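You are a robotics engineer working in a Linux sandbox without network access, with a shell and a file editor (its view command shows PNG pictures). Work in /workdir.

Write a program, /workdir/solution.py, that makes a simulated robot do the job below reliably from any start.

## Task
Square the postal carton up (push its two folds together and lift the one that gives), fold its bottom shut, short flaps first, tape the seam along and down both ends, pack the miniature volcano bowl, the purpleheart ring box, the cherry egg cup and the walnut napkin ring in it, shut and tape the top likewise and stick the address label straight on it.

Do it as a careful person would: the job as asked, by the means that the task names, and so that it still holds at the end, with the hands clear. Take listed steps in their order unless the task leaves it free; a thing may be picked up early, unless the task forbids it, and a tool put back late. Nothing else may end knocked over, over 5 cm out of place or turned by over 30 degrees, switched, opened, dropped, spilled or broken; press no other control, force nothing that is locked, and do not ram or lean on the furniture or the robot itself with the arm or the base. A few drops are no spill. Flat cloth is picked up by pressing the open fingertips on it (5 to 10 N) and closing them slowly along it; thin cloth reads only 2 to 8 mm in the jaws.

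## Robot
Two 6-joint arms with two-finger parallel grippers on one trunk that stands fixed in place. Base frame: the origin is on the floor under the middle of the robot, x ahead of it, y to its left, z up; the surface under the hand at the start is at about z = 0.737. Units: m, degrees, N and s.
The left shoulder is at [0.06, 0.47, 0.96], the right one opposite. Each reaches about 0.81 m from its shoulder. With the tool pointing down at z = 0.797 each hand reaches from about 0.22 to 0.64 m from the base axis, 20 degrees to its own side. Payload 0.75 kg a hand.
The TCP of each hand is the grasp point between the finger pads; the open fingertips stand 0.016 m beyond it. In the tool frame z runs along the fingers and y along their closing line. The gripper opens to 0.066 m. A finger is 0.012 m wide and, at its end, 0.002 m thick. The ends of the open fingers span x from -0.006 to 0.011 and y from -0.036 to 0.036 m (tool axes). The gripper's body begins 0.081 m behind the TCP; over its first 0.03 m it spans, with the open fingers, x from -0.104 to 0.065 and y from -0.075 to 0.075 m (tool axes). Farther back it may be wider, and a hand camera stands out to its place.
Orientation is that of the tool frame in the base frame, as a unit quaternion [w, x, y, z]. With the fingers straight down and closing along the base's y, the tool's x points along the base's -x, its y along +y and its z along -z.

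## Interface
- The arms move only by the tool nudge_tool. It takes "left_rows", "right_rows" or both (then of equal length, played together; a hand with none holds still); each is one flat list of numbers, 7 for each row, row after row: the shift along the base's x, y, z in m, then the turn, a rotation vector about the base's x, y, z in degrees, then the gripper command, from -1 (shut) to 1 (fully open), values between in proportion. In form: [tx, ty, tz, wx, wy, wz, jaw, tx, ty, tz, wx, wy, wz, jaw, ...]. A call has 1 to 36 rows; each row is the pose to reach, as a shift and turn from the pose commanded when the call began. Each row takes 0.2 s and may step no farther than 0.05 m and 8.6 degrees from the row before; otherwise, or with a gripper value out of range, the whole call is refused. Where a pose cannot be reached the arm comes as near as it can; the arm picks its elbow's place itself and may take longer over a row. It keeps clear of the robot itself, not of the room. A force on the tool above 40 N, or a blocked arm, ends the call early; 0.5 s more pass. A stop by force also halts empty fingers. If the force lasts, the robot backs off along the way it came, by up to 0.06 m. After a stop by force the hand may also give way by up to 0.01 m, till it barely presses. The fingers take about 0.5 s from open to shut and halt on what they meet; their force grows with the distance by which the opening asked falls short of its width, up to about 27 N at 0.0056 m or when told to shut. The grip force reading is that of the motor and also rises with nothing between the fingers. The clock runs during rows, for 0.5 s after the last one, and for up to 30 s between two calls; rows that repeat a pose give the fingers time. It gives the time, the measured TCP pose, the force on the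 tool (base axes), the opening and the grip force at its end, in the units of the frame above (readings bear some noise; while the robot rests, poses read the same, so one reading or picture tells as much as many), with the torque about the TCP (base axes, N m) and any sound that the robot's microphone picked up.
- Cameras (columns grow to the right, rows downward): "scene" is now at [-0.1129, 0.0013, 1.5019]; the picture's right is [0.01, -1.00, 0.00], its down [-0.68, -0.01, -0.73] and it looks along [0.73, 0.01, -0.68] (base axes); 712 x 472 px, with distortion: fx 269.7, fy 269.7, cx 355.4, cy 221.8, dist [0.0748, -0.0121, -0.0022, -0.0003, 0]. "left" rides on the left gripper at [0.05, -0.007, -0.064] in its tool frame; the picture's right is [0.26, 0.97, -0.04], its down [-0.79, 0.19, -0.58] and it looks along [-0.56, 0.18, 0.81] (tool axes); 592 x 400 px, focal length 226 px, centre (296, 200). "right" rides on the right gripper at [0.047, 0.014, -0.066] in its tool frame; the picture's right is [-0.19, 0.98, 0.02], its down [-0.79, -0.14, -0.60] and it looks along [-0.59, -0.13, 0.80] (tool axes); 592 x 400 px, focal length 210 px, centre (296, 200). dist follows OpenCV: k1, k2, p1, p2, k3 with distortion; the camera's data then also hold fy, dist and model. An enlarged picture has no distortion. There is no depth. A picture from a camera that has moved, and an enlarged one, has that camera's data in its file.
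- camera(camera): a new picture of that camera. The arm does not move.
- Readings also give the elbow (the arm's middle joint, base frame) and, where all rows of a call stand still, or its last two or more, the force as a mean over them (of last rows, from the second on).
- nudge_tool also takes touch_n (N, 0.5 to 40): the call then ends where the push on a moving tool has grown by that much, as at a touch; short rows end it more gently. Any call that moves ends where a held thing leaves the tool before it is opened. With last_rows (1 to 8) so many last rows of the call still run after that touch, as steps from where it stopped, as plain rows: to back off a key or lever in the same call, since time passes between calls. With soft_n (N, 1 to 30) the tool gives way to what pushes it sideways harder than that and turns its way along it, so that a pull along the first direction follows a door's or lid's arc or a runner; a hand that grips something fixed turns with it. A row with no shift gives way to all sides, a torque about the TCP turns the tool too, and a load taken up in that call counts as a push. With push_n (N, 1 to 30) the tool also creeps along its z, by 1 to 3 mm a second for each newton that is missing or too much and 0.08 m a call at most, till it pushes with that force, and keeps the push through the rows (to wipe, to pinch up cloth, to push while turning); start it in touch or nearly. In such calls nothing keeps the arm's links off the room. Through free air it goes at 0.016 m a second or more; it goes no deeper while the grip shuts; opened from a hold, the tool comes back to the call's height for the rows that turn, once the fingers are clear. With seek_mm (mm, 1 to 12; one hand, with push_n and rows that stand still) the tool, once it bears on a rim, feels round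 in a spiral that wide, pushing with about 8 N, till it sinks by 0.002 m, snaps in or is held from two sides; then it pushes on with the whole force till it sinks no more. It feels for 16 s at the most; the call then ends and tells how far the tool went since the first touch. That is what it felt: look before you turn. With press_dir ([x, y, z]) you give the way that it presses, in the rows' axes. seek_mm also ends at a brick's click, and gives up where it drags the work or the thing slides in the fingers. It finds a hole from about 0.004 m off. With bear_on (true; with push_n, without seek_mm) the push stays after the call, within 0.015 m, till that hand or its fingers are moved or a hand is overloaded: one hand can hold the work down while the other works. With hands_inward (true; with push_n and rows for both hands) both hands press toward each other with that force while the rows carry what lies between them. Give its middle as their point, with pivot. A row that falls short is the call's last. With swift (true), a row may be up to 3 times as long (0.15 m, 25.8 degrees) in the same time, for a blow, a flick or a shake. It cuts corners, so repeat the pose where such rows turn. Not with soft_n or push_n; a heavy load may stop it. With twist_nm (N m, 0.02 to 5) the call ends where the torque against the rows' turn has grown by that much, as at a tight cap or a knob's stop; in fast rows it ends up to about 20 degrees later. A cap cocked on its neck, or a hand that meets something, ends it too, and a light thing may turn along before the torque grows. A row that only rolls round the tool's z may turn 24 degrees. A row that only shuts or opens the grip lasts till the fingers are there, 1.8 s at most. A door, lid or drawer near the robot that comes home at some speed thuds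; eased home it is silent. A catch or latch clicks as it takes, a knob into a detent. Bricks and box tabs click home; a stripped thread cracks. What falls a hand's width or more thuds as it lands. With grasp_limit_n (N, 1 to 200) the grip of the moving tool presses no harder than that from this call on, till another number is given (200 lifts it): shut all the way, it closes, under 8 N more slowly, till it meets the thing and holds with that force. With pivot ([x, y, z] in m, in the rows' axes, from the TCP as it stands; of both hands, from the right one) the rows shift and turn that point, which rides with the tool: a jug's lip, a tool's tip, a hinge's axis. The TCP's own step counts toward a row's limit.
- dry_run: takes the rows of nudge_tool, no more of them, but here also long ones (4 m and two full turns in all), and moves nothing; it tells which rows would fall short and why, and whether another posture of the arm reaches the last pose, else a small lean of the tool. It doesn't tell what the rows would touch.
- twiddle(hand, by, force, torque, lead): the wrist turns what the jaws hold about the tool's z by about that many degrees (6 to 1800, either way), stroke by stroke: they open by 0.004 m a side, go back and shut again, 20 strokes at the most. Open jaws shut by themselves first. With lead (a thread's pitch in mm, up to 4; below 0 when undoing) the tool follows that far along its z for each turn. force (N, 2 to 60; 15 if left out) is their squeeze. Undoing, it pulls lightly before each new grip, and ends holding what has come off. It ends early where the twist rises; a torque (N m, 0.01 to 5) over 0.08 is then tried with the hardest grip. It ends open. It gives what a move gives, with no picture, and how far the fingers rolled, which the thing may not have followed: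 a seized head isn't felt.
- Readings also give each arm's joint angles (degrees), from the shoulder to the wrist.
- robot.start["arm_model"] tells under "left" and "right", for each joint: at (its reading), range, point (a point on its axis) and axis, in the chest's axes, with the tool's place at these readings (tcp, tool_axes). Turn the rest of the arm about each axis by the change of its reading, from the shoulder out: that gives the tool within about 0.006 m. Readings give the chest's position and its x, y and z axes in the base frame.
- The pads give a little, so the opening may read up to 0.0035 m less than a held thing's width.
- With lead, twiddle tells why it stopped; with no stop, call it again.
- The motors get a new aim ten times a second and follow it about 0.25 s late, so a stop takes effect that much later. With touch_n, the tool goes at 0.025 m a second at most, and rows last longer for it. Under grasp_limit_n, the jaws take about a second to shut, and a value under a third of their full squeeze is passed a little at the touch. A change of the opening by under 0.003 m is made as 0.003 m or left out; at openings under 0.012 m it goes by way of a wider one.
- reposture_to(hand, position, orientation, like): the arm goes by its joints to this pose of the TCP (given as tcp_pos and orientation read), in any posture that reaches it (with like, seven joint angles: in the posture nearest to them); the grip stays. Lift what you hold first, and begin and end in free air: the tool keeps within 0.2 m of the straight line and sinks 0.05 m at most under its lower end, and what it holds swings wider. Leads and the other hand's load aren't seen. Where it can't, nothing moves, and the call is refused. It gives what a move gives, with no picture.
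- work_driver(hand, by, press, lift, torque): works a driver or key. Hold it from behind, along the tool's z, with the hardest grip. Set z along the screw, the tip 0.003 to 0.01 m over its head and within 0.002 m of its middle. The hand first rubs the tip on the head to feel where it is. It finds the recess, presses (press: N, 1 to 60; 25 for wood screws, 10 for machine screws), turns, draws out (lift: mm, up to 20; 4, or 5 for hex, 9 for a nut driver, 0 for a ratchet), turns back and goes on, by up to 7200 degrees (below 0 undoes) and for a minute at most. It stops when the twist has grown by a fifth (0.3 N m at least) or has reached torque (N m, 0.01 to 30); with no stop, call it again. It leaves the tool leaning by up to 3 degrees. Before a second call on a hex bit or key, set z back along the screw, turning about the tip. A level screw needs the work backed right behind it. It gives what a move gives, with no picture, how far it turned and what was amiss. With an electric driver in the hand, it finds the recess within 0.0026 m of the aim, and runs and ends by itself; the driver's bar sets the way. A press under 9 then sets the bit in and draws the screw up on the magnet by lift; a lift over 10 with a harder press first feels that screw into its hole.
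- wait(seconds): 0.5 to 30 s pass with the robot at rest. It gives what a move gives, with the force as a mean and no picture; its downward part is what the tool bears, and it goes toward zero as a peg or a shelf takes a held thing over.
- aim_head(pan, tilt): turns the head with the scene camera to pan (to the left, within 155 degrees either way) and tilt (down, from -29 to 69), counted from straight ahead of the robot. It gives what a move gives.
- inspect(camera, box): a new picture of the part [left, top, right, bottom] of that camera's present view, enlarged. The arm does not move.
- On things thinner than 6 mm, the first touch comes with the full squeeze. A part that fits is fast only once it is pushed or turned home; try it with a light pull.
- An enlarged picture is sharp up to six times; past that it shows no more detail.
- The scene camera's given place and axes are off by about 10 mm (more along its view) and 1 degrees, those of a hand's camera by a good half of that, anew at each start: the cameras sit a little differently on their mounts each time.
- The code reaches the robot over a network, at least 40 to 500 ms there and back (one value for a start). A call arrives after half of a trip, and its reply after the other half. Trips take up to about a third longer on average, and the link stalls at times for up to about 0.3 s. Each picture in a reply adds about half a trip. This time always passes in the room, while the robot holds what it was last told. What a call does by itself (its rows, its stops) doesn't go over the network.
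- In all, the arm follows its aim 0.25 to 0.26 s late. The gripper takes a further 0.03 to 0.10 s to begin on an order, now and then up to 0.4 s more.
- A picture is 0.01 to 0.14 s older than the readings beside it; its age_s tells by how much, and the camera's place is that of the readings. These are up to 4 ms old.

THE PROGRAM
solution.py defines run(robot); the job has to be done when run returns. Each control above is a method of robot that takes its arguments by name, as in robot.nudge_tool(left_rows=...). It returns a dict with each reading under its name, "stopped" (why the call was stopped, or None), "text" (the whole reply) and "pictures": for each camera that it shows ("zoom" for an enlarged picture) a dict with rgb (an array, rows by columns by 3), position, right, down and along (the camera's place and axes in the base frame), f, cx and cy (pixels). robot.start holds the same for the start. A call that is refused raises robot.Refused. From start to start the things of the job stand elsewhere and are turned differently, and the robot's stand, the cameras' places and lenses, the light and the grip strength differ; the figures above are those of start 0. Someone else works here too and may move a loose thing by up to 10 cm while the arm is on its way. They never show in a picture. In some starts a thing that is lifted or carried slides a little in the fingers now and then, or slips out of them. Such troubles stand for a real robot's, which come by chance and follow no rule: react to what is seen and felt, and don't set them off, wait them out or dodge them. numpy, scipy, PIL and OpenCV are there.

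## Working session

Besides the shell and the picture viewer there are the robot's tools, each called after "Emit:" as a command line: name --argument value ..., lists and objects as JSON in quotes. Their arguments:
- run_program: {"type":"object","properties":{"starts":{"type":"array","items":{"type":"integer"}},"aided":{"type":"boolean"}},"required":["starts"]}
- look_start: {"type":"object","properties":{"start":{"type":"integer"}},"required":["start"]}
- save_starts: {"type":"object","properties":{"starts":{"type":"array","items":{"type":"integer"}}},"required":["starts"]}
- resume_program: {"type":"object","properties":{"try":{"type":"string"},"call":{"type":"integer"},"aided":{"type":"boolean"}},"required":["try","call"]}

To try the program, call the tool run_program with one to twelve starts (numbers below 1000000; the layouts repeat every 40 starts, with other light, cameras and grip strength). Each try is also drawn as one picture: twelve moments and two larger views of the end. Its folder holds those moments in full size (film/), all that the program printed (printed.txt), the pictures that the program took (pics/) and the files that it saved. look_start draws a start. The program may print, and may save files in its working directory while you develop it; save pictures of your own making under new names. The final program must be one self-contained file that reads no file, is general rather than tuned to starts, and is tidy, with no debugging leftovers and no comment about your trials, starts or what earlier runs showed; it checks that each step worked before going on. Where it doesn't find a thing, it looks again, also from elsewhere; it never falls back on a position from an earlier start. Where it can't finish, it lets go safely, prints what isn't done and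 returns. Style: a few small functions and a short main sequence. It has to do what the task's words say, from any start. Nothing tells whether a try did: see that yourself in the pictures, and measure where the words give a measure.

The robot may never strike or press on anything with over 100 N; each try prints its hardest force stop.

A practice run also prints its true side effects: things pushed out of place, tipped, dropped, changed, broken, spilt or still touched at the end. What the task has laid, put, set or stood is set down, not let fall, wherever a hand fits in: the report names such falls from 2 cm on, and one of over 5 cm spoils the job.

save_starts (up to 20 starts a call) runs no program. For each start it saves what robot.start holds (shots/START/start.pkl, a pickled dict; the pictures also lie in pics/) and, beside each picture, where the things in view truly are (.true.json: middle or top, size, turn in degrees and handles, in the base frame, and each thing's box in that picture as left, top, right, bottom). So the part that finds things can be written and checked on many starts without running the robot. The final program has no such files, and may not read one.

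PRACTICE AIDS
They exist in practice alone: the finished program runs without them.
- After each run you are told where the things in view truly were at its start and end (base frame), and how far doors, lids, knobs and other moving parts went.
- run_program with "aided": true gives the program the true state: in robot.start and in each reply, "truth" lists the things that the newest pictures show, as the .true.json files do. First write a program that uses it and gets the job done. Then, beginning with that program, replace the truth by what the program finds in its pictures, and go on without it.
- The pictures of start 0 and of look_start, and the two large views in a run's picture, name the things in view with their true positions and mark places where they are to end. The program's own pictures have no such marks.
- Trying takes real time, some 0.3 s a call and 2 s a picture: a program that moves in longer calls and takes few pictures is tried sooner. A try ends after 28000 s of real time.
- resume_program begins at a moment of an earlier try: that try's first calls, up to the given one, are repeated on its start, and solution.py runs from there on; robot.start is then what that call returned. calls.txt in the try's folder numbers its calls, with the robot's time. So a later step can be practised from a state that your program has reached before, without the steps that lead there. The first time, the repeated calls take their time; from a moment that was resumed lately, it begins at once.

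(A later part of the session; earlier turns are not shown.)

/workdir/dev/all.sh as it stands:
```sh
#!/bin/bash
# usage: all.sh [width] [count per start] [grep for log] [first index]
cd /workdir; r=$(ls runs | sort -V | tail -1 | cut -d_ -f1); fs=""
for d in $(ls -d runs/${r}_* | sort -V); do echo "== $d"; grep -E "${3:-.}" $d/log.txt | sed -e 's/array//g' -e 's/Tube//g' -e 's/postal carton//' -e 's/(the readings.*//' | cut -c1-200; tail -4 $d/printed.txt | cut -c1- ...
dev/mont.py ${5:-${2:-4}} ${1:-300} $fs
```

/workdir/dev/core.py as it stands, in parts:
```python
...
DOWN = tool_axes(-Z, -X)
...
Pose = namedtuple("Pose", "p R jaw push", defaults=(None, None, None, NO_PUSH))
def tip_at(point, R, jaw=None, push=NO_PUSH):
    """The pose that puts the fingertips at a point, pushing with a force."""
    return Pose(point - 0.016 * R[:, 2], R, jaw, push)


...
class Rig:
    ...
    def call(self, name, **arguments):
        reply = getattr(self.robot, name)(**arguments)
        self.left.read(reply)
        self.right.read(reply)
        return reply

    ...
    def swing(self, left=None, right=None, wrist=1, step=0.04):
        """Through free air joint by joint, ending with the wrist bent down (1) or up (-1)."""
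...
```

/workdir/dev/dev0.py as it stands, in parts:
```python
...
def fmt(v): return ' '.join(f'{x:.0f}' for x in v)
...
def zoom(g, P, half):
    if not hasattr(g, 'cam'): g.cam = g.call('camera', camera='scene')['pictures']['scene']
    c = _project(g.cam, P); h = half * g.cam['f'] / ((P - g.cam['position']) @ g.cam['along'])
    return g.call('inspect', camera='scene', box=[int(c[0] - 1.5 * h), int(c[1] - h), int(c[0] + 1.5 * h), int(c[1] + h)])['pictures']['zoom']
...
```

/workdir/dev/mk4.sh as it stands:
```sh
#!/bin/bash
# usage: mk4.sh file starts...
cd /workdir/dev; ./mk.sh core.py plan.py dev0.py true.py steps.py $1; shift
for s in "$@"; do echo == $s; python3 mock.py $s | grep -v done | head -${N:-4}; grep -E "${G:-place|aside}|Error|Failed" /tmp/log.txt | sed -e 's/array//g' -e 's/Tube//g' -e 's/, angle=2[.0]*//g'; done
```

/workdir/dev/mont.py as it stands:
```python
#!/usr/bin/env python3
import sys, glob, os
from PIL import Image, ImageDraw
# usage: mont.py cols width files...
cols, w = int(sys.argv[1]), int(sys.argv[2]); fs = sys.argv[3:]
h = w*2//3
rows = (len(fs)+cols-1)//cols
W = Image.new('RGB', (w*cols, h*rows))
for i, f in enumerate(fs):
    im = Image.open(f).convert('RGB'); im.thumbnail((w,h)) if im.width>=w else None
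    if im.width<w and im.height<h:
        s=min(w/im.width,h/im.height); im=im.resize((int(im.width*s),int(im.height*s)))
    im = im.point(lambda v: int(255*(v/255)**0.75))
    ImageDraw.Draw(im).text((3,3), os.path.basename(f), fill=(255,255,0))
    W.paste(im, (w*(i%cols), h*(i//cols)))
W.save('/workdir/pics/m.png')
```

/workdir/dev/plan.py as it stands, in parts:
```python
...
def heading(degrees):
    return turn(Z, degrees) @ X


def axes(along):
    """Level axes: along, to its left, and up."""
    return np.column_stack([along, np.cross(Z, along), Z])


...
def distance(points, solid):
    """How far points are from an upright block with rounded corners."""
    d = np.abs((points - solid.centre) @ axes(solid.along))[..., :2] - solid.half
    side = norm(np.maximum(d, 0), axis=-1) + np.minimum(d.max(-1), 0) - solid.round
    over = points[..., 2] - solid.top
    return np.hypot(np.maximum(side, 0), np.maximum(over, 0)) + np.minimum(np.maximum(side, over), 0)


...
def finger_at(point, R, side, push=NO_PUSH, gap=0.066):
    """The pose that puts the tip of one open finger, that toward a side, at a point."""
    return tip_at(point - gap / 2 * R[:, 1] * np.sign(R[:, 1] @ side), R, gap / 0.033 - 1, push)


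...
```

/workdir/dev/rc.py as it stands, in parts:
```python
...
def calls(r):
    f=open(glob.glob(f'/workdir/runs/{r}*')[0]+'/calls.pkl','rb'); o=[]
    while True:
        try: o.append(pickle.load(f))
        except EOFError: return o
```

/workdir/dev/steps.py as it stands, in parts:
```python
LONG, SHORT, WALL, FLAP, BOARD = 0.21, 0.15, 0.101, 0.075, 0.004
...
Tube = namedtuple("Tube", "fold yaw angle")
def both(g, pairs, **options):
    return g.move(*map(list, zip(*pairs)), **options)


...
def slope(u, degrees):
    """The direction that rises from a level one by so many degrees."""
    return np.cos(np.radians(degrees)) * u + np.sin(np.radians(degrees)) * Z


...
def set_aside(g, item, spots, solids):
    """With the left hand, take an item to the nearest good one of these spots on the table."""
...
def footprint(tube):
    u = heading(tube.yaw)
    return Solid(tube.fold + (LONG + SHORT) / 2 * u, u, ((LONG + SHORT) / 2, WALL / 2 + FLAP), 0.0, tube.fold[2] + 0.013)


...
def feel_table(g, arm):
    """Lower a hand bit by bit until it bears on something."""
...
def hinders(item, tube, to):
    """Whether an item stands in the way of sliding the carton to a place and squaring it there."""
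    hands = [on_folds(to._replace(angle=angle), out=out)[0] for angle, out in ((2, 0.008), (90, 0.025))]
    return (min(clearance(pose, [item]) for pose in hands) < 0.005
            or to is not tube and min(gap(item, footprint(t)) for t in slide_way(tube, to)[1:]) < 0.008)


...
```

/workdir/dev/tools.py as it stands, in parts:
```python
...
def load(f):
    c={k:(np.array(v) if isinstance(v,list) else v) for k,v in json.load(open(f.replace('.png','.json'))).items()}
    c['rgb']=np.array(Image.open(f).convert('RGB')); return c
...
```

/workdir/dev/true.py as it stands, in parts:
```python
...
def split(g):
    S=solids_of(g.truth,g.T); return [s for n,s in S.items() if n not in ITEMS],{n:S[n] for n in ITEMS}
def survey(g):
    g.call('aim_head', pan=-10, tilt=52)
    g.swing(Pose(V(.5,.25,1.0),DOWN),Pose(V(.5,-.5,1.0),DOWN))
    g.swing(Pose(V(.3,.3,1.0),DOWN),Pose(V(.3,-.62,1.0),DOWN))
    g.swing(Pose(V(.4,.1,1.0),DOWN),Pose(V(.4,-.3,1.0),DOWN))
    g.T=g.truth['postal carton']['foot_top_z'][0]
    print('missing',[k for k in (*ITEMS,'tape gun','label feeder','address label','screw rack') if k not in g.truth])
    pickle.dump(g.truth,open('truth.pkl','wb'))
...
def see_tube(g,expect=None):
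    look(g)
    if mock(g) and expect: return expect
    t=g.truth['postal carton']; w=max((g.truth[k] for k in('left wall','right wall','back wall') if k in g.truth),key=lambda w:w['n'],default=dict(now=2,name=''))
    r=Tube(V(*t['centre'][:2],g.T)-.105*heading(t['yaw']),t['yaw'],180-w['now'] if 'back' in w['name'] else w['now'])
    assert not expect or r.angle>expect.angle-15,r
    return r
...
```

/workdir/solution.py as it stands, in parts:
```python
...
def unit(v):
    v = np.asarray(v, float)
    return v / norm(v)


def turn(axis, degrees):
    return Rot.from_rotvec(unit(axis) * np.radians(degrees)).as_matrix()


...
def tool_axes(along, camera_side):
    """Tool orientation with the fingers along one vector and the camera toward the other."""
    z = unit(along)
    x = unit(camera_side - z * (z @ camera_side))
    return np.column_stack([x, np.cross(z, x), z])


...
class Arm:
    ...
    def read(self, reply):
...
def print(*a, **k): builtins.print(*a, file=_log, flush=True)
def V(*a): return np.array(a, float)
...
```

```bash
cd /workdir; dev/all.sh 300 4 . 5 | tr '\n' '~' | sed -e 's/~  T [0-9]* lw:/ /g' | tr '~' '\n' | grep -vE "missing|aside|place|Traceback|File|assert" | cut -c1-190
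```

```text
== runs/053_start4
  T 6  [0.36, -0.157, 0.742] yaw -87.0 tilt 0
lifts (np.float64(-0.0029999999999997806), np.float64(0.0004650754946249336))
      ['-1 0 2 F -6 10 9', '1 -1 1 F -2 -0 10'] 2 2 2 2 2 2 2
      ['3 0 2 F -7 17 5', '2 1 -0 F 1 -12 -0'] 2  [0.36, -0.148, 0.763] yaw -86.0 tilt 11
  ! 39 ['stopped in row 14 (right hand): the arm was blocked (hand on something outside); the commanded pose is now the measured one']
      ['2 -0 1 F 1 -1 -1', '-1 0 0 F -2 0 -1'] 2  [0.367, -0.135, 0.786] yaw -83.0 tilt 21
  ! 43 ['stopped in row 10 (right hand): the arm was blocked (hand on something outside); the commanded pose is now the measured one']
      ['2 -0 1 F 1 -1 -1', '-1 -0 0 F -1 -1 -1'] 2  [0.38, -0.114, 0.787] yaw -86.0 tilt 22 2  [0.379, -0.104, 0.742] yaw -87.0 tilt 0
e 415, in see_tube
           ^^^^^^^^^^^^^^^^^^^^^^^^^^^^^^^^^^^^^
AssertionError: (fold=([0.3735, 0.0009, 0.741 ]), yaw=-87.0, angle=2.0)
== runs/053_start7
  T 6  [0.473, -0.124, 0.737] yaw -75.0 tilt 0
lifts (np.float64(-0.0029999999999997806), np.float64(0.0008650754946248895))
      ['0 -1 3 F -5 8 8', '0 3 4 F -5 0 11'] 2 3
  ! 39 ['stopped in row 3 (right hand): the arm was blocked (hand on something outside); the commanded pose is now the measured one'] 2 2 2 2 2
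      ['-7 -12 8 F -5 6 3', '-12 34 -3 F -1 -0 -3'] 2  [0.438, -0.134, 0.737] yaw -75.0 tilt 0
      ['-1 -9 10 F 3 -2 -4', '-7 9 -1 F -5 -3 -0'] 2  [0.438, -0.134, 0.737] yaw -75.0 tilt 0
      ['-6 -4 -2 F -3 6 0', '-5 14 1 F 1 0 -1'] 2  [0.438, -0.134, 0.737] yaw -75.0 tilt 0 2  [0.438, -0.134, 0.737] yaw -75.0 tilt 0
15, in see_tube
           ^^^^^^^^^^^^^^^^^^^^^^^^^^^^^^^^^^^^^
AssertionError: (fold=([ 0.4108, -0.0326,  0.735 ]), yaw=-75.0, angle=2.0)
== runs/053_start14
lifts (np.float64(-0.0004999999999998339), np.float64(0.0004650754946249336))
      ['-2 -1 1 F -7 9 7', '-1 -2 4 F -6 -3 11'] 2 2 2 10 15 22 30
      ['5 3 0 F -6 15 4', '-3 12 -0 F -0 -8 -1'] 30  [0.427, -0.07, 0.736] yaw -87.0 tilt 0
      ['0 -5 4 F 4 -1 -4', '-3 5 2 F -4 -6 -0'] 91  [0.433, -0.079, 0.737] yaw -83.0 tilt 1
      ['20 32 -38 F -10 29 -11', '19 -20 11 F 1 -20 10'] 28  [0.45, -0.052, 0.801] yaw -80.0 tilt 32
  ! 42 ['stopped in row 21 (left hand): the force on the tool passed its limit at 40 N  3  [0.437, -0.014, 0.802] yaw -82.0 tilt 40
e 415, in see_tube
           ^^^^^^^^^^^^^^^^^^^^^^^^^^^^^^^^^^^^^
AssertionError: (fold=([0.4224, 0.09  , 0.734 ]), yaw=-82.0, angle=2.9)
== runs/053_start23
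lifts (np.float64(-0.0029999999999997806), np.float64(0.0017650754946249014))
      ['1 -2 5 F -5 2 7', '1 -2 3 F -5 -2 13'] 2 8 9
  ! 37 ['stopped in row 3 (right hand): the arm was blocked (hand on something outside); the commanded pose is now the measured one'] 2 2 2 2
      ['-6 -17 10 F -5 5 1', '-10 30 0 F -0 0 -4'] 2  [0.43, -0.083, 0.748] yaw -86.0 tilt 0
      ['2 -6 8 F 4 -3 -5', '-6 7 -1 F -5 -4 -0'] 2  [0.43, -0.083, 0.748] yaw -86.0 tilt 0
      ['-0 -5 5 F -5 6 -0', '-4 12 2 F 2 -0 -1'] 2  [0.43, -0.083, 0.748] yaw -86.0 tilt 0 2  [0.43, -0.083, 0.748] yaw -86.0 tilt 0
e 415, in see_tube
           ^^^^^^^^^^^^^^^^^^^^^^^^^^^^^^^^^^^^^
AssertionError: (fold=([0.4227, 0.0217, 0.746 ]), yaw=-86.0, angle=2.0)
```

View /workdir/pics/m.png

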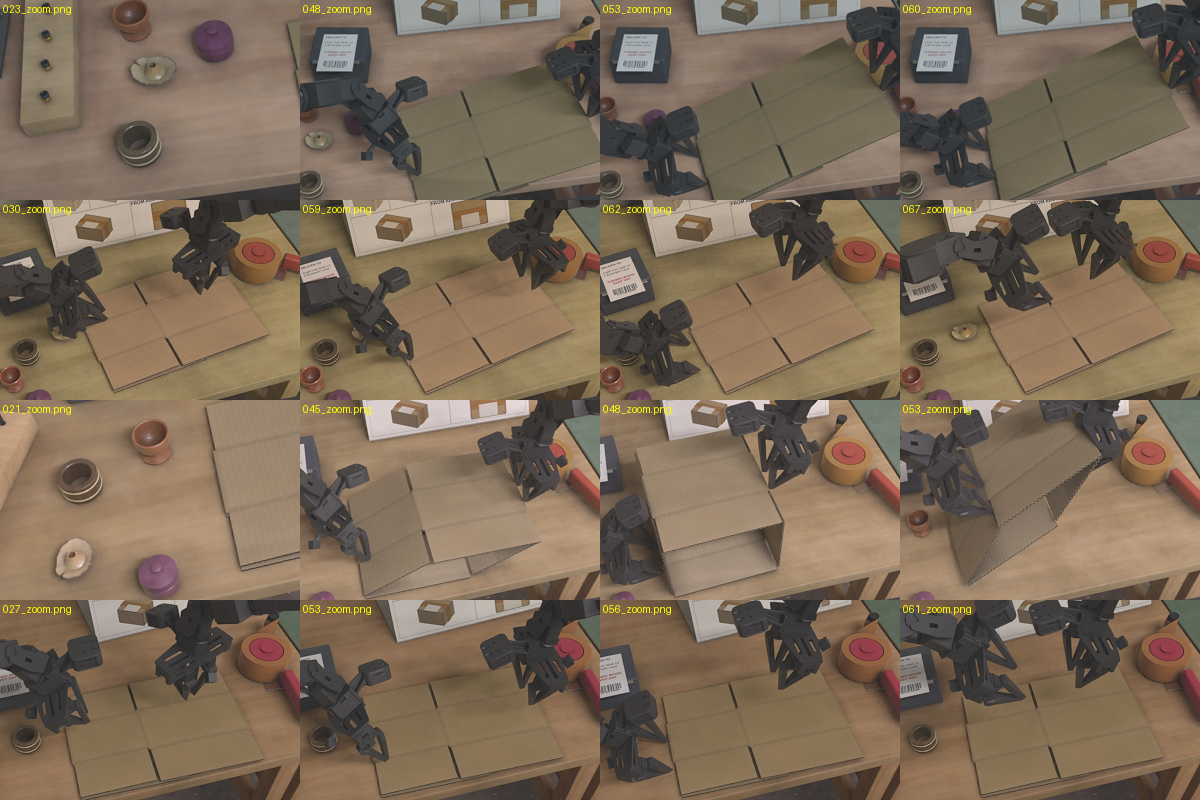

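```bash
cd /workdir/dev; cat > blk.py <<'E'
import sys,glob,pickle,io,os,re
import numpy as np
os.chdir('/tmp')
for d in sys.argv[1:]:
    d=glob.glob('/workdir/runs/'+d)[0]; S={}; exec(open(d+'/solution.py').read(),S)
    def allof(f):
        f=open(f,'rb'); o=[]
        while True:
            try: o.append(pickle.load(f))
            except EOFError: return o
    C=allof(d+'/calls.pkl'); St={}
    for n,b in allof(d+'/states.pkl'): St[n]=b
    out=[]
    for i,(name,kw,r) in enumerate(C):
        if name!='nudge_tool' or 'right_rows' not in kw: continue
        a=S['_Un'](io.BytesIO(St[i])).load()['right']; rows=np.reshape(kw['right_rows'],(-1,7))
        m=re.search(r'in row (\d+)',r['stopped'] or r['text']); k=int(m[1]) if m and r['stopped'] else len(rows)
        l0=a.sent.p-a.p; l1=a.sent.p+rows[k-1,:3]-np.array(r['right_tcp_pos']); l2=a.sent.p+rows[k-1,:3]-a.p
        if np.linalg.norm(l1)>.025 or r['stopped']: out.append(f"{i+1}:{k}/{len(rows)} {np.linalg.norm(l0)*1000:.0f}>{np.linalg.norm(l1)*1000:.0f}({np.linalg.norm(l2)*1000:.0f}) dt{r['clock']-[c[2]['clock'] for c in C[:i] if 'clock' in c[2]][-1]:.1f}"+(' BLOCK' if r['stopped'] else ''))
    print(d[-12:],' | '.join(out[:9]))
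E
python3 blk.py 047_start10 047_start19 053_start4 053_start7 053_start14 053_start23 '051_*'; python3 - <<'E'
import pickle
f=open('/workdir/runs/053_start7/calls.pkl','rb')
for i in range(40):
    c=pickle.load(f)
    if i==38: print(c[2]['text'][:900])
E
```

```text
/047_start10 14:3/3 14>33(39) dt1.5 | 16:3/3 33>47(47) dt2.1 | 23:3/3 21>33(45) dt1.5 | 25:3/3 33>47(47) dt2.1 | 27:4/4 47>61(62) dt2.2 | 34:3/3 23>31(48) dt1.5 | 36:4/4 31>43(44) dt2.3 | 43:3/3 14>32(41) dt1.6 | 45:4/4 32>45(46) dt2.2
/047_start19 16:3/3 20>27(27) dt2.2 | 18:4/4 27>34(36) dt2.4 | 27:3/3 18>25(25) dt2.2 | 29:4/4 25>33(33) dt2.5 | 38:3/3 22>30(31) dt2.2 | 40:3/3 30>38(39) dt2.1 | 49:3/3 22>29(30) dt2.2 | 51:3/3 29>37(38) dt2.1 | 60:4/4 22>30(31) dt2.4
s/053_start4 32:3/3 21>29(32) dt1.4 | 33:3/3 29>34(37) dt1.5 | 34:3/3 34>40(41) dt1.5 | 35:3/3 40>38(44) dt1.5 | 36:4/4 38>29(42) dt1.6 | 39:14/17 24>88(130) dt4.0 BLOCK | 43:10/31 10>84(105) dt3.5 BLOCK
s/053_start7 36:4/4 3>26(37) dt1.7 | 37:3/3 26>42(45) dt1.6 | 38:3/3 42>56(59) dt1.5 | 39:3/3 56>71(72) dt1.7 BLOCK
/053_start14 29:3/3 21>37(41) dt1.5 | 30:3/3 37>45(51) dt1.4 | 31:3/3 45>55(58) dt1.4 | 32:3/3 55>63(66) dt1.4 | 33:3/3 63>55(64) dt1.4 | 34:4/4 55>40(53) dt1.6 | 35:4/4 40>26(44) dt1.7 | 39:25/25 13>41(21) dt6.3 | 42:21/23 41>16(18) dt5.5 BLOCK
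/053_start23 34:3/3 24>41(46) dt1.1 | 35:3/3 41>51(55) dt1.2 | 36:3/3 51>60(64) dt1.2 | 37:3/3 60>69(71) dt1.5 BLOCK
/051_start26 44:13/17 25>81(123) dt3.4 BLOCK
clock: 78.0
left_tcp_pos: [0.403, -0.023, 0.765]
left_orientation: [0.053, 0.336, 0.905, -0.254]
left_contact_force: [-1.8, 3.5, 4.7]
left_moment: [0.16, -0.08, 0.13]
left_finger_gap: 0.0654
left_grip_force: 0.1
left_joint angles: [47.7, 53.0, 0.0, 68.1, 33.9, 44.2, -14.7]
left_elbow: [0.2449, 0.2661, 1.093]
right_tcp_pos: [0.4922, -0.3724, 0.7671]
right_orientation: [0.004, 0.772, -0.636, -0.007]
right_contact_force: [-0.8, -0.3, 0.2]
right_moment: [-0.01, -0.05, -0.05]
right_finger_gap: 0.0429
right_grip_force: 0.0
right_joint angles: [12.6, 35.8, 0.0, 96.5, 0.4, 48.6, -88.7]
right_elbow: [0.278, -0.421, 1.169]
left joints allow a turn about the tool's z of: [160.0, -190.0]
right joints allow a turn about the tool's z of: [260.0, -80.0]
chest position: [-0.0001, 0.0001, 0.96]
chest axes: [[1.0, 0.0, 0.0001], [0.0, 1.0, -0.0001], [-0.0001, 0.0001, 1.0]]
head pan, tilt: [-10.1, 52.1]
sto
```

```bash
cd /workdir/dev; cat > /tmp/t.py <<'E'
import os; os.chdir('/tmp'); exec(open('/workdir/runs/047_start10/solution.py').read())
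u=X;v=Y
def rep(n,R):
    sx=np.sign(R[:,0]@u); e=unit(R@V(sx*np.tan(np.radians(17)),0,-1)); print(n,'edge lean away %.1f'%np.degrees(np.arctan2(-e[0],e[2])),'corner height %.1f'%(12*sx*R[2,0]),'ahead %.1f'%(12*sx*R[0,0]),'z',R[:,2].round(2),'x',R[:,0].round(2))
for a in ((-1,60,25,15),(1,60,25,15),(-1,60,25,20),(-1,45,25,15),(-1,60,25,10)): rep(a,corner_axes(u,*a))
for yaw in (29,40,50,60,70):
  for l in (26,35): rep((yaw,l),turn(Z,yaw)@turn(v,-16)@turn(u,-l)@tool_axes(-Z,-u))
E
python3 /tmp/t.py
```

```text
(no output)
```

```bash
cat /tmp/log.txt
```

```text
(-1, 60, 25, 15) edge lean away 12.8 corner height 3.1 ahead 9.2 z [ 0.45 -0.21 -0.87] x [-0.77 -0.58 -0.26]
(1, 60, 25, 15) edge lean away 12.8 corner height 3.1 ahead 9.2 z [ 0.45  0.21 -0.87] x [-0.77  0.58 -0.26]
(-1, 60, 25, 20) edge lean away 17.7 corner height 4.1 ahead 8.7 z [ 0.52 -0.15 -0.84] x [-0.72 -0.6  -0.34]
(-1, 45, 25, 15) edge lean away 18.0 corner height 3.1 ahead 7.1 z [ 0.49 -0.08 -0.87] x [-0.59 -0.76 -0.26]
(-1, 60, 25, 10) edge lean away 7.6 corner height 2.1 ahead 9.7 z [ 0.37 -0.26 -0.89] x [-0.81 -0.56 -0.17]
(29, 26) edge lean away 10.3 corner height 3.3 ahead 10.1 z [ 0.43 -0.26 -0.86] x [-0.84 -0.47 -0.28]
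(29, 35) edge lean away 14.1 corner height 3.3 ahead 10.1 z [ 0.48 -0.39 -0.79] x [-0.84 -0.47 -0.28]
(40, 26) edge lean away 14.6 corner height 3.3 ahead 8.8 z [ 0.47 -0.18 -0.86] x [-0.74 -0.62 -0.28]
(40, 35) edge lean away 20.0 corner height 3.3 ahead 8.8 z [ 0.54 -0.29 -0.79] x [-0.74 -0.62 -0.28]
(50, 26) edge lean away 17.9 corner height 3.3 ahead 7.4 z [ 0.5  -0.09 -0.86] x [-0.62 -0.74 -0.28]
(50, 35) edge lean away 24.4 corner height 3.3 ahead 7.4 z [ 0.58 -0.2  -0.79] x [-0.62 -0.74 -0.28]
(60, 26) edge lean away 20.6 corner height 3.3 ahead 5.8 z [ 0.5  -0.   -0.86] x [-0.48 -0.83 -0.28]
(60, 35) edge lean away 28.0 corner height 3.3 ahead 5.8 z [ 0.61 -0.09 -0.79] x [-0.48 -0.83 -0.28]
(70, 26) edge lean away 22.7 corner height 3.3 ahead 3.9 z [ 0.5   0.08 -0.86] x [-0.33 -0.9  -0.28]
(70, 35) edge lean away 30.6 corner height 3.3 ahead 3.9 z [ 0.62  0.02 -0.79] x [-0.33 -0.9  -0.28]
```

```bash
cd /workdir/dev
cat > e5.py <<'E'
def main(g):
    g.verbose=False; survey(g); fixed,items=split(g); tube=see_tube(g)
    for n,item in items.items():
        if hinders(item,tube,tube):
            others=fixed+[s for k,s in items.items() if k!=n]
            spots=[p for p in (V(x,y,g.T) for x in np.arange(.3,.51,.02) for y in np.arange(0,.31,.02)) if min(distance(p,s._replace(top=9)) for s in others+[footprint(tube)])>.045 and not hinders(item._replace(centre=p,round=.05),tube,tube)]
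            set_aside(g,item,spots,others+[footprint(tube)]); g.swing(Pose(V(.3,.3,1.0),DOWN),Pose(V(.4,-.3,.95),DOWN)); zoom(g,V(.4,.12,.75),.12); items[n]=split(g)[1][n]
    for yaw,l,s,rl,rz in ((40,26,16,0,0),(55,32,16,0,0),(55,32,10,0,0),(55,32,22,0,0),(55,32,28,0,0),(55,32,16,-10,0),(55,32,16,10,0),(55,32,16,0,.004),(70,26,16,0,0)):
        t=g.truth['postal carton']; tube=Tube(V(*t['centre'][:2],g.T)-.105*heading(t['yaw']),t['yaw'],2); u,v,_=axes(heading(tube.yaw)).T; lifts=0,0
        R=turn(Z,yaw)@turn(v,-s)@turn(u,-l)@tool_axes(-Z,-u)
        def P(a=2,F=0,out=0,up=0,down=0):
            return (finger_at(tube.fold-(.008+out/2)*u+(.002+up+lifts[0])*Z,R,v,.5*F*u-down*Z),tip_at(tube.fold+LONG*u+SHORT*slope(u,a)+(.008+out)*u+(up-.004+lifts[1])*Z,turn(v,rl)@tool_axes(-Z,u),.3,-F*u))
        g.swing(*P(out=.008,up=.06)); both(g,[P(out=.008,up=.02)],free=True); both(g,[P(out=.008,up=.007)],step=.008)
        feel_table(g,g.left),feel_table(g,g.right); a,b=P(out=.008); lifts=g.left.goal.p[2]-a.p[2],g.right.p[2]+.002+rz-b.p[2]
        both(g,[P(out=.008),P(F=7)],step=.008); o=[]
        for F in (10,13,16,19,22,25):
            if F*norm((g.right.tip-V(.06,-.47,0))[:2])**2/72>.058: break
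            both(g,[P(8,F,down=1)],step=.008,hold=1)
            if g.truth['left wall']['n']!=g.n: g.call('camera',camera='left')
            o.append(g.truth['left wall']['now'])
            if o[-1]>5: break
        print('trial',yaw,l,s,rl,rz,o,fmt(np.array(lifts)*1000),fmt(g.right.force)); zoom(g,tube.fold,.04)
        both(g,[P(2,5),P(out=.005)],step=.008); both(g,[P(up=.06,out=.008)]); zoom(g,tube.fold+.1*u,.1)
E
G="aside" ./mk4.sh e5.py 4 14 | cut -c1-200
```

```text
== 4
aside [ 0.312 -0.008  0.741] [0.3    0.16   0.7682] 0.7 0.7
== 14
aside [0.36  0.09  0.734] [0.5    0.1    0.7643] 0.7 0.7
```

Emit:
run_program --starts '[4,14]' --aided true

```text
start 4: the program ran to its end; ended at 303 s after 223 calls; force stops 0; side effects: none; picture: runs/054_start4/film.png
truly, at the start (base frame, m): postal carton middle [0.36, -0.157, 0.742], turned -87.0 degrees; miniature volcano bowl middle [0.427, 0.125, 0.752], turned -98.0 degrees; postal carton inside top [0.316, -0.159, 0.819], turned -87.0 degrees; purpleheart ring box middle [0.455, 0.048, 0.762], turned -19.0 degrees; cherry egg cup middle [0.503, 0.149, 0.759], turned 61.0 degrees; walnut napkin ring middle [0.312, -0.008, 0.757], turned 141.0 degrees; address label middle [0.61, 0.07, 0.816], turned -100.0 degrees; jaw screw middle [0.39, 0.246, 0.775], turned -177.0 degrees; jaw screw middle [0.436, 0.248, 0.775], turned -177.0 degrees; jaw screw middle [0.482, 0.251, 0.775], turned -177.0 degrees; screw rack middle [0.482, 0.251, 0.759], turned -87.0 degrees; jaw screw middle [0.528, 0.254, 0.775], turned -177.0 degrees; postal carton left bottom flap middle [0.274, -0.132, 0.749], turned to 0.0 degrees (shut 90.0, open 0.0); red hex key middle [0.581, 0.257, 0.798], turned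 -87.0 degrees; postal carton left wall middle [0.358, -0.127, 0.749], turned to 2.0 degrees (shut 90.0, open 0.0); postal carton front bottom flap middle [0.271, -0.162, 0.742], turned to 0.0 degrees (shut 90.0, open 0.0)
truly, at the end (base frame, m): postal carton middle [0.357, -0.117, 0.742], turned -78.0 degrees; miniature volcano bowl middle [0.427, 0.125, 0.752], turned -98.0 degrees; postal carton inside top [0.314, -0.127, 0.819], turned -78.0 degrees; purpleheart ring box middle [0.455, 0.048, 0.762], turned -19.0 degrees; cherry egg cup middle [0.503, 0.149, 0.759], turned 61.0 degrees; walnut napkin ring middle [0.3, 0.165, 0.757], turned 142.0 degrees; address label middle [0.61, 0.07, 0.816], turned -100.0 degrees; postal carton left wall middle [0.351, -0.088, 0.749], turned to 2.0 degrees (shut 90.0, open 0.0); postal carton right wall middle [0.396, -0.293, 0.745], turned to 2.0 degrees (shut 90.0, open 0.0); postal carton left bottom flap middle [0.268, -0.106, 0.749], turned to 0.0 degrees (shut 90.0, open 0.0); postal carton left top flap middle [0.434, -0.07, 0.749], turned to 0.0 degrees (shut 90.0, open 0.0); postal carton right bottom flap middle [0.313, -0.311, 0.745], turned to 0.0 degrees (shut 90.0, open 0.0); postal carton back wall middle [0.39, -0.264, 0.752], turned to 178.0 degrees (shut 90.0, open 0.0); postal carton front bottom flap middle [0.271, -0.137, 0.743], turned to 0.3 degrees (shut 90.0, open 0.0); postal carton right top flap middle [0.479, -0.275, 0.745], turned to -0.0 degrees (shut 90.0, open 0.0); red tape gun middle [0.507, -0.474, 0.77], turned -1.0 degrees
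truly, parts that move: postal carton left bottom flap turns from 90 (shut) to 0 (open) degrees: 0 at the start, 0 to 0 on the way, 0 at the end; postal carton left wall turns from 90 (shut) to 0 (open) degrees: 2 at the start, 2 to 9.6 on the way, 2 at the end; postal carton front bottom flap turns from 90 (shut) to 0 (open) degrees: 0 at the start, 0 to 0.4 on the way, 0.3 at the end; postal carton back top flap turns from 90 (shut) to 0 (open) degrees: 0 at the start, 0 to 0 on the way, 0 at the end; postal carton back wall turns from 90 (shut) to 0 (open) degrees: 178 at the start, 170.4 to 178 on the way, 178 at the end; postal carton back bottom flap turns from 90 (shut) to 0 (open) degrees: 0 at the start, 0 to 0 on the way, 0 at the end; postal carton left top flap turns from 90 (shut) to 0 (open) degrees: 0 at the start, 0 to 0 on the way, 0 at the end; postal carton front top flap turns from 90 (shut) to 0 (open) degrees: 0 at the start, 0 to 0 on the way, 0 at the end

start 14: the program ran to its end; ended at 262 s after 210 calls; force stops 0; side effects: none; picture: runs/054_start14/film.png
truly, at the start (base frame, m): postal carton middle [0.423, -0.08, 0.736], turned -85.0 degrees; miniature volcano bowl middle [0.333, 0.197, 0.744], turned -9.0 degrees; postal carton inside top [0.378, -0.083, 0.813], turned -85.0 degrees; purpleheart ring box middle [0.289, 0.101, 0.754], turned 87.0 degrees; cherry egg cup middle [0.36, 0.09, 0.755], turned -6.0 degrees; walnut napkin ring middle [0.437, 0.192, 0.75], turned -70.0 degrees; address label middle [0.605, 0.156, 0.809], turned -87.0 degrees; red hex key middle [0.534, 0.286, 0.791], turned -107.0 degrees; jaw screw middle [0.394, 0.329, 0.768], turned 163.0 degrees; jaw screw middle [0.438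, 0.315, 0.768], turned 163.0 degrees; jaw screw middle [0.35, 0.343, 0.768], turned 163.0 degrees; jaw screw middle [0.482, 0.302, 0.768], turned 163.0 degrees; screw rack middle [0.438, 0.315, 0.753], turned -107.0 degrees; postal carton left bottom flap middle [0.336, -0.057, 0.742], turned to 0.0 degrees (shut 90.0, open 0.0); postal carton front bottom flap middle [0.334, -0.087, 0.736], turned to 0.0 degrees (shut 90.0, open 0.0); postal carton left wall middle [0.42, -0.05, 0.742], turned to 2.0 degrees (shut 90.0, open 0.0)
truly, at the end (base frame, m): postal carton middle [0.471, -0.014, 0.736], turned -98.0 degrees; miniature volcano bowl middle [0.333, 0.197, 0.744], turned -9.0 degrees; postal carton inside top [0.427, -0.008, 0.813], turned -98.0 degrees; purpleheart ring box middle [0.289, 0.101, 0.754], turned 87.0 degrees; cherry egg cup middle [0.533, 0.105, 0.755], turned 2.0 degrees; walnut napkin ring middle [0.437, 0.192, 0.75], turned -70.0 degrees; address label middle [0.605, 0.156, 0.809], turned -87.0 degrees; postal carton left wall middle [0.475, 0.016, 0.742], turned to 2.0 degrees (shut 90.0, open 0.0); postal carton left bottom flap middle [0.391, 0.028, 0.742], turned to 0.0 degrees (shut 90.0, open 0.0); postal carton right wall middle [0.447, -0.192, 0.738], turned to 2.0 degrees (shut 90.0, open 0.0); postal carton front bottom flap middle [0.383, -0.002, 0.736], turned to 0.1 degrees (shut 90.0, open 0.0); postal carton left top flap middle [0.56, 0.005, 0.742], turned to 0.0 degrees (shut 90.0, open 0.0); postal carton back wall middle [0.451, -0.162, 0.745], turned to 178.0 degrees (shut 90.0, open 0.0); postal carton right bottom flap middle [0.363, -0.181, 0.738], turned to 0.0 degrees (shut 90.0, open 0.0); postal carton right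 top flap middle [0.532, -0.203, 0.738], turned to -0.0 degrees (shut 90.0, open 0.0); postal carton front top flap middle [0.559, -0.025, 0.736], turned to 0.0 degrees (shut 90.0, open 0.0)
truly, parts that move: postal carton left bottom flap turns from 90 (shut) to 0 (open) degrees: 0 at the start, 0 to 0 on the way, 0 at the end; postal carton front bottom flap turns from 90 (shut) to 0 (open) degrees: 0 at the start, 0 to 0.1 on the way, 0.1 at the end; postal carton left wall turns from 90 (shut) to 0 (open) degrees: 2 at the start, 2 to 8.7 on the way, 2 at the end; postal carton back bottom flap turns from 90 (shut) to 0 (open) degrees: 0 at the start, 0 to 0.1 on the way, 0.1 at the end; postal carton back wall turns from 90 (shut) to 0 (open) degrees: 178 at the start, 171.3 to 178 on the way, 178 at the end; postal carton back top flap turns from 90 (shut) to 0 (open) degrees: 0 at the start, 0 to 0.1 on the way, 0.1 at the end; postal carton left top flap turns from 90 (shut) to 0 (open) degrees: 0 at the start, 0 to 0 on the way, 0 at the end; postal carton right bottom flap turns from 90 (shut) to 0 (open) degrees: -0 at the start, -0.1 to -0 on the way, 0 at the end
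```

```bash
cd /workdir; dev/all.sh 300 4 'trial|!' 18
```

```text
== runs/054_start4
trial 40 26 16 0 0 [2.0, 2.0, 2.0, 2.0, 2.0, 8.8] -5 0 2 -18 -1
trial 55 32 16 0 0 [2.0, 2.0, 2.0, 2.0, 2.0, 2.0] -5 1 2 -20 -2
trial 55 32 10 0 0 [2.0, 2.0, 2.0, 3.0, 9.1] -8 0 -0 -16 -2
trial 55 32 22 0 0 [2.0, 2.0, 2.0, 2.0, 2.0, 2.0] -5 1 4 -20 -3
trial 55 32 28 0 0 [2.0, 2.0, 2.0, 2.0, 2.0, 2.1] -5 0 4 -21 -2
trial 55 32 16 -10 0 [2.0, 2.0, 2.0, 2.0, 2.0, 8.2] -5 2 6 -17 -2
trial 55 32 16 10 0 [2.0, 2.0, 2.0, 2.0, 2.0, 2.0] -5 -0 5 -19 -2
trial 55 32 16 0 0.004 [2.0, 2.0, 2.0, 2.0, 2.0, 9.6] -3 4 3 -16 -2
trial 70 26 16 0 0 [2.0, 2.0, 2.0, 2.0, 2.0, 2.1] -3 0 3 -17 -2
== runs/054_start14
trial 40 26 16 0 0 [2.0, 2.0, 2.0, 2.0, 2.0] -0 -0 -1 -21 -2
trial 55 32 16 0 0 [2.0, 2.0, 2.0, 2.0, 7.9] -0 0 0 -21 -2
trial 55 32 10 0 0 [2.0, 2.0, 2.3, 5.3] -8 0 5 -17 -3
trial 55 32 22 0 0 [2.0, 2.0, 2.0, 2.0, 2.1] -10 0 -3 -20 -1
trial 55 32 28 0 0 [2.0, 2.0, 2.0, 2.0, 2.0] -5 0 -2 -19 -1
trial 55 32 16 -10 0 [2.0, 2.0, 2.0, 2.0, 7.9] -8 2 -2 -21 -3
trial 55 32 16 10 0 [2.0, 3.1, 7.2] -3 -0 -2 -11 -4
trial 55 32 16 0 0.004 [2.0, 2.0, 3.6, 8.7] -5 4 1 -13 -4
trial 70 26 16 0 0 [2.0, 2.0, 2.0, 2.0, 2.0] -0 1 -2 -19 -4
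```

```bash
cd /workdir/dev; sed -i 's/for yaw,l,s,rl,rz in (.*/for yaw,l,s,rl,rz in ((55,32,0,0,0),(55,32,4,0,0),(55,32,8,0,0),(55,32,6,0,.003),(55,32,6,0,.005),(55,32,6,-12,.003),(55,32,6,-22,.002),(55,32,6,-22,.004),(45,26,6,0,0),(55,20,6,0,0)):/' e5.py; G="aside" ./mk4.sh e5.py 4 | cut -c1-200
```

```text
== 4
aside [ 0.312 -0.008  0.741] [0.3    0.16   0.7682] 0.7 0.7
```

Emit:
run_program --starts '[4,19]' --aided true

```text
start 4: the program ran to its end; ended at 343 s after 256 calls; force stops 0; side effects: none; picture: runs/055_start4/film.png
truly, at the start (base frame, m): postal carton middle [0.36, -0.157, 0.742], turned -87.0 degrees; miniature volcano bowl middle [0.427, 0.125, 0.752], turned -98.0 degrees; postal carton inside top [0.316, -0.159, 0.819], turned -87.0 degrees; purpleheart ring box middle [0.455, 0.048, 0.762], turned -19.0 degrees; cherry egg cup middle [0.503, 0.149, 0.759], turned 61.0 degrees; walnut napkin ring middle [0.312, -0.008, 0.757], turned 141.0 degrees; address label middle [0.61, 0.07, 0.816], turned -100.0 degrees; jaw screw middle [0.39, 0.246, 0.775], turned -177.0 degrees; jaw screw middle [0.436, 0.248, 0.775], turned -177.0 degrees; jaw screw middle [0.482, 0.251, 0.775], turned -177.0 degrees; screw rack middle [0.482, 0.251, 0.759], turned -87.0 degrees; jaw screw middle [0.528, 0.254, 0.775], turned -177.0 degrees; postal carton left bottom flap middle [0.274, -0.132, 0.749], turned to 0.0 degrees (shut 90.0, open 0.0); red hex key middle [0.581, 0.257, 0.798], turned -87.0 degrees; postal carton left wall middle [0.358, -0.127, 0.749], turned to 2.0 degrees (shut 90.0, open 0.0); postal carton front bottom flap middle [0.271, -0.162, 0.742], turned to 0.0 degrees (shut 90.0, open 0.0)
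truly, at the end (base frame, m): postal carton middle [0.354, -0.133, 0.742], turned -78.0 degrees; miniature volcano bowl middle [0.427, 0.125, 0.752], turned -98.0 degrees; postal carton inside top [0.31, -0.142, 0.819], turned -78.0 degrees; purpleheart ring box middle [0.455, 0.048, 0.762], turned -19.0 degrees; cherry egg cup middle [0.503, 0.149, 0.759], turned 61.0 degrees; walnut napkin ring middle [0.302, 0.163, 0.757], turned 142.0 degrees; address label middle [0.61, 0.07, 0.816], turned -100.0 degrees; postal carton left wall middle [0.347, -0.104, 0.749], turned to 2.0 degrees (shut 90.0, open 0.0); postal carton left bottom flap middle [0.264, -0.121, 0.749], turned to -0.3 degrees (shut 90.0, open 0.0); postal carton right wall middle [0.391, -0.31, 0.745], turned to 2.0 degrees (shut 90.0, open 0.0); postal carton left top flap middle [0.43, -0.086, 0.749], turned to 0.0 degrees (shut 90.0, open 0.0); postal carton back wall middle [0.384, -0.28, 0.752], turned to 178.0 degrees (shut 90.0, open 0.0); postal carton front bottom flap middle [0.267, -0.152, 0.743], turned to 0.7 degrees (shut 90.0, open 0.0); red tape gun middle [0.507, -0.474, 0.77], turned -1.0 degrees; postal carton right top flap middle [0.474, -0.292, 0.745], turned to -0.1 degrees (shut 90.0, open 0.0); postal carton right bottom flap middle [0.308, -0.327, 0.745], turned to 0.3 degrees (shut 90.0, open 0.0)
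truly, parts that move: postal carton left bottom flap turns from 90 (shut) to 0 (open) degrees: 0 at the start, -0.3 to 0 on the way, -0.3 at the end; postal carton left wall turns from 90 (shut) to 0 (open) degrees: 2 at the start, 2 to 9.8 on the way, 2 at the end; postal carton front bottom flap turns from 90 (shut) to 0 (open) degrees: 0 at the start, 0 to 0.7 on the way, 0.7 at the end; postal carton back top flap turns from 90 (shut) to 0 (open) degrees: 0 at the start, 0 to 0.1 on the way, 0.1 at the end; postal carton back wall turns from 90 (shut) to 0 (open) degrees: 178 at the start, 170.2 to 178 on the way, 178 at the end; postal carton back bottom flap turns from 90 (shut) to 0 (open) degrees: 0 at the start, 0 to 0 on the way, 0 at the end; postal carton left top flap turns from 90 (shut) to 0 (open) degrees: 0 at the start, 0 to 0 on the way, 0 at the end; postal carton front top flap turns from 90 (shut) to 0 (open) degrees: 0 at the start, 0 to 0 on the way, 0 at the end

start 19: the program ran to its end; ended at 329 s after 238 calls; force stops 0; side effects: none; picture: runs/055_start19/film.png
truly, at the start (base frame, m): postal carton middle [0.342, -0.149, 0.735], turned -85.0 degrees; miniature volcano bowl middle [0.485, 0.081, 0.744], turned -26.0 degrees; postal carton inside top [0.297, -0.152, 0.812], turned -85.0 degrees; purpleheart ring box middle [0.366, 0.071, 0.756], turned -64.0 degrees; cherry egg cup middle [0.294, 0.213, 0.754], turned 171.0 degrees; walnut napkin ring middle [0.43, 0.027, 0.749], turned 172.0 degrees; address label middle [0.578, 0.01, 0.809], turned -115.0 degrees; jaw screw middle [0.377, 0.201, 0.767], turned -168.0 degrees; postal carton back wall middle [0.355, -0.298, 0.744], turned to 178.0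 degrees (shut 90.0, open 0.0); postal carton back bottom flap middle [0.267, -0.306, 0.744], turned to 0.0 degrees (shut 90.0, open 0.0); red hex key middle [0.564, 0.242, 0.79], turned -78.0 degrees; postal carton back top flap middle [0.444, -0.29, 0.744], turned to 0.0 degrees (shut 90.0, open 0.0); screw rack middle [0.466, 0.221, 0.752], turned -78.0 degrees; postal carton left wall middle [0.339, -0.118, 0.742], turned to 2.0 degrees (shut 90.0, open 0.0); postal carton front bottom flap middle [0.253, -0.156, 0.735], turned to 0.0 degrees (shut 90.0, open 0.0); postal carton front top flap middle [0.43, -0.141, 0.735], turned to 0.0 degrees (shut 90.0, open 0.0)
truly, at the end (base frame, m): postal carton middle [0.322, -0.095, 0.735], turned -74.0 degrees; miniature volcano bowl middle [0.485, 0.081, 0.744], turned -26.0 degrees; postal carton inside top [0.28, -0.108, 0.812], turned -74.0 degrees; purpleheart ring box middle [0.409, 0.101, 0.756], turned -51.0 degrees; cherry egg cup middle [0.294, 0.213, 0.754], turned 171.0 degrees; walnut napkin ring middle [0.431, 0.059, 0.749], turned 151.0 degrees; address label middle [0.578, 0.01, 0.809], turned -115.0 degrees; postal carton left wall middle [0.314, -0.066, 0.742], turned to 2.0 degrees (shut 90.0, open 0.0); postal carton left bottom flap middle [0.232, -0.09, 0.742], turned to 0.0 degrees (shut 90.0, open 0.0); postal carton right wall middle [0.373, -0.268, 0.738], turned to 2.0 degrees (shut 90.0, open 0.0); postal carton left top flap middle [0.395, -0.042, 0.742], turned to 0.0 degrees (shut 90.0, open 0.0); postal carton back wall middle [0.365, -0.239, 0.744], turned to 178.0 degrees (shut 90.0, open 0.0); postal carton front bottom flap middle [0.237, -0.12, 0.735], turned to 0.0 degrees (shut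 90.0, open 0.0); postal carton right top flap middle [0.455, -0.244, 0.738], turned to -0.0 degrees (shut 90.0, open 0.0); postal carton right bottom flap middle [0.292, -0.292, 0.738], turned to -0.0 degrees (shut 90.0, open 0.0); postal carton front top flap middle [0.408, -0.07, 0.735], turned to 0.0 degrees (shut 90.0, open 0.0)
truly, parts that move: postal carton back wall turns from 90 (shut) to 0 (open) degrees: 178 at the start, 171 to 178 on the way, 178 at the end; postal carton back bottom flap turns from 90 (shut) to 0 (open) degrees: 0 at the start, 0 to 0 on the way, 0 at the end; postal carton back top flap turns from 90 (shut) to 0 (open) degrees: 0 at the start, 0 to 0.1 on the way, 0.1 at the end; postal carton left wall turns from 90 (shut) to 0 (open) degrees: 2 at the start, 2 to 9 on the way, 2 at the end; postal carton front bottom flap turns from 90 (shut) to 0 (open) degrees: 0 at the start, 0 to 0 on the way, 0 at the end; postal carton front top flap turns from 90 (shut) to 0 (open) degrees: 0 at the start, 0 to 0.1 on the way, 0 at the end; postal carton left top flap turns from 90 (shut) to 0 (open) degrees: 0 at the start, 0 to 0 on the way, 0 at the end; postal carton left bottom flap turns from 90 (shut) to 0 (open) degrees: 0 at the start, 0 to 0 on the way, 0 at the end
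```

```bash
cd /workdir; dev/all.sh 300 4 'trial|!' 18
```

```text
== runs/055_start4
trial 55 32 0 0 0 [2.0, 2.0, 2.0, 2.0, 2.0, 2.0] -13 0 0 -19 -2
trial 55 32 4 0 0 [2.0, 2.0, 2.0, 2.0, 8.7] -8 0 1 -17 -2
trial 55 32 8 0 0 [2.0, 2.0, 2.0, 8.9] -8 0 3 -16 -2
trial 55 32 6 0 0.003 [2.0, 2.0, 2.0, 2.0, 2.0, 2.0] -8 3 5 -20 -2
trial 55 32 6 0 0.005 [2.0, 2.0, 2.0, 2.0, 2.0, 9.2] -8 5 3 -18 -2
trial 55 32 6 -12 0.003 [2.0, 2.0, 2.0, 2.0, 2.0, 2.0] -5 5 3 -18 -2
trial 55 32 6 -22 0.002 [2.0, 2.0, 2.0, 2.0, 2.0, 9.7] -5 5 6 -19 -1
trial 55 32 6 -22 0.004 [2.0, 2.0, 2.0, 2.0, 2.0, 2.0] -5 7 4 -17 -2
trial 45 26 6 0 0 [2.0, 2.0, 2.0, 2.0, 2.0, 9.4] -5 0 7 -17 -1
trial 55 20 6 0 0 [2.0, 2.0, 2.0, 2.0, 2.0, 8.4] -8 0 6 -17 -1
== runs/055_start19
trial 55 32 0 0 0 [2.0, 2.0, 2.0, 2.0, 2.0, 2.0] -10 2 2 -21 -2
trial 55 32 4 0 0 [2.0, 2.0, 2.0, 2.0, 2.0, 2.0] -3 1 3 -19 -2
trial 55 32 8 0 0 [2.0, 2.0, 2.0, 2.0, 8.5] -5 1 4 -19 1
trial 55 32 6 0 0.003 [2.0, 2.0, 2.0, 2.0, 2.0, 9.0] -3 4 2 -18 -2
trial 55 32 6 0 0.005 [2.0, 2.0, 2.0, 2.0, 2.0, 2.0] -3 7 6 -18 -0
trial 55 32 6 -12 0.003 [2.0, 2.0, 2.0, 2.0, 8.3] -5 4 6 -18 -2
trial 55 32 6 -22 0.002 [2.0, 2.0, 2.0, 2.0, 2.0, 2.0] -3 1 6 -22 -2
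trial 55 32 6 -22 0.004 [2.0, 2.0, 2.0, 2.0, 2.0, 2.0] -0 4 5 -22 -0
trial 45 26 6 0 0 [2.0, 2.0, 2.0, 2.0, 2.0, 2.0] -3 2 7 -20 -2
trial 55 20 6 0 0 [2.0, 2.0, 2.0, 2.0, 2.0, 2.0] -3 2 9 -19 -1
```

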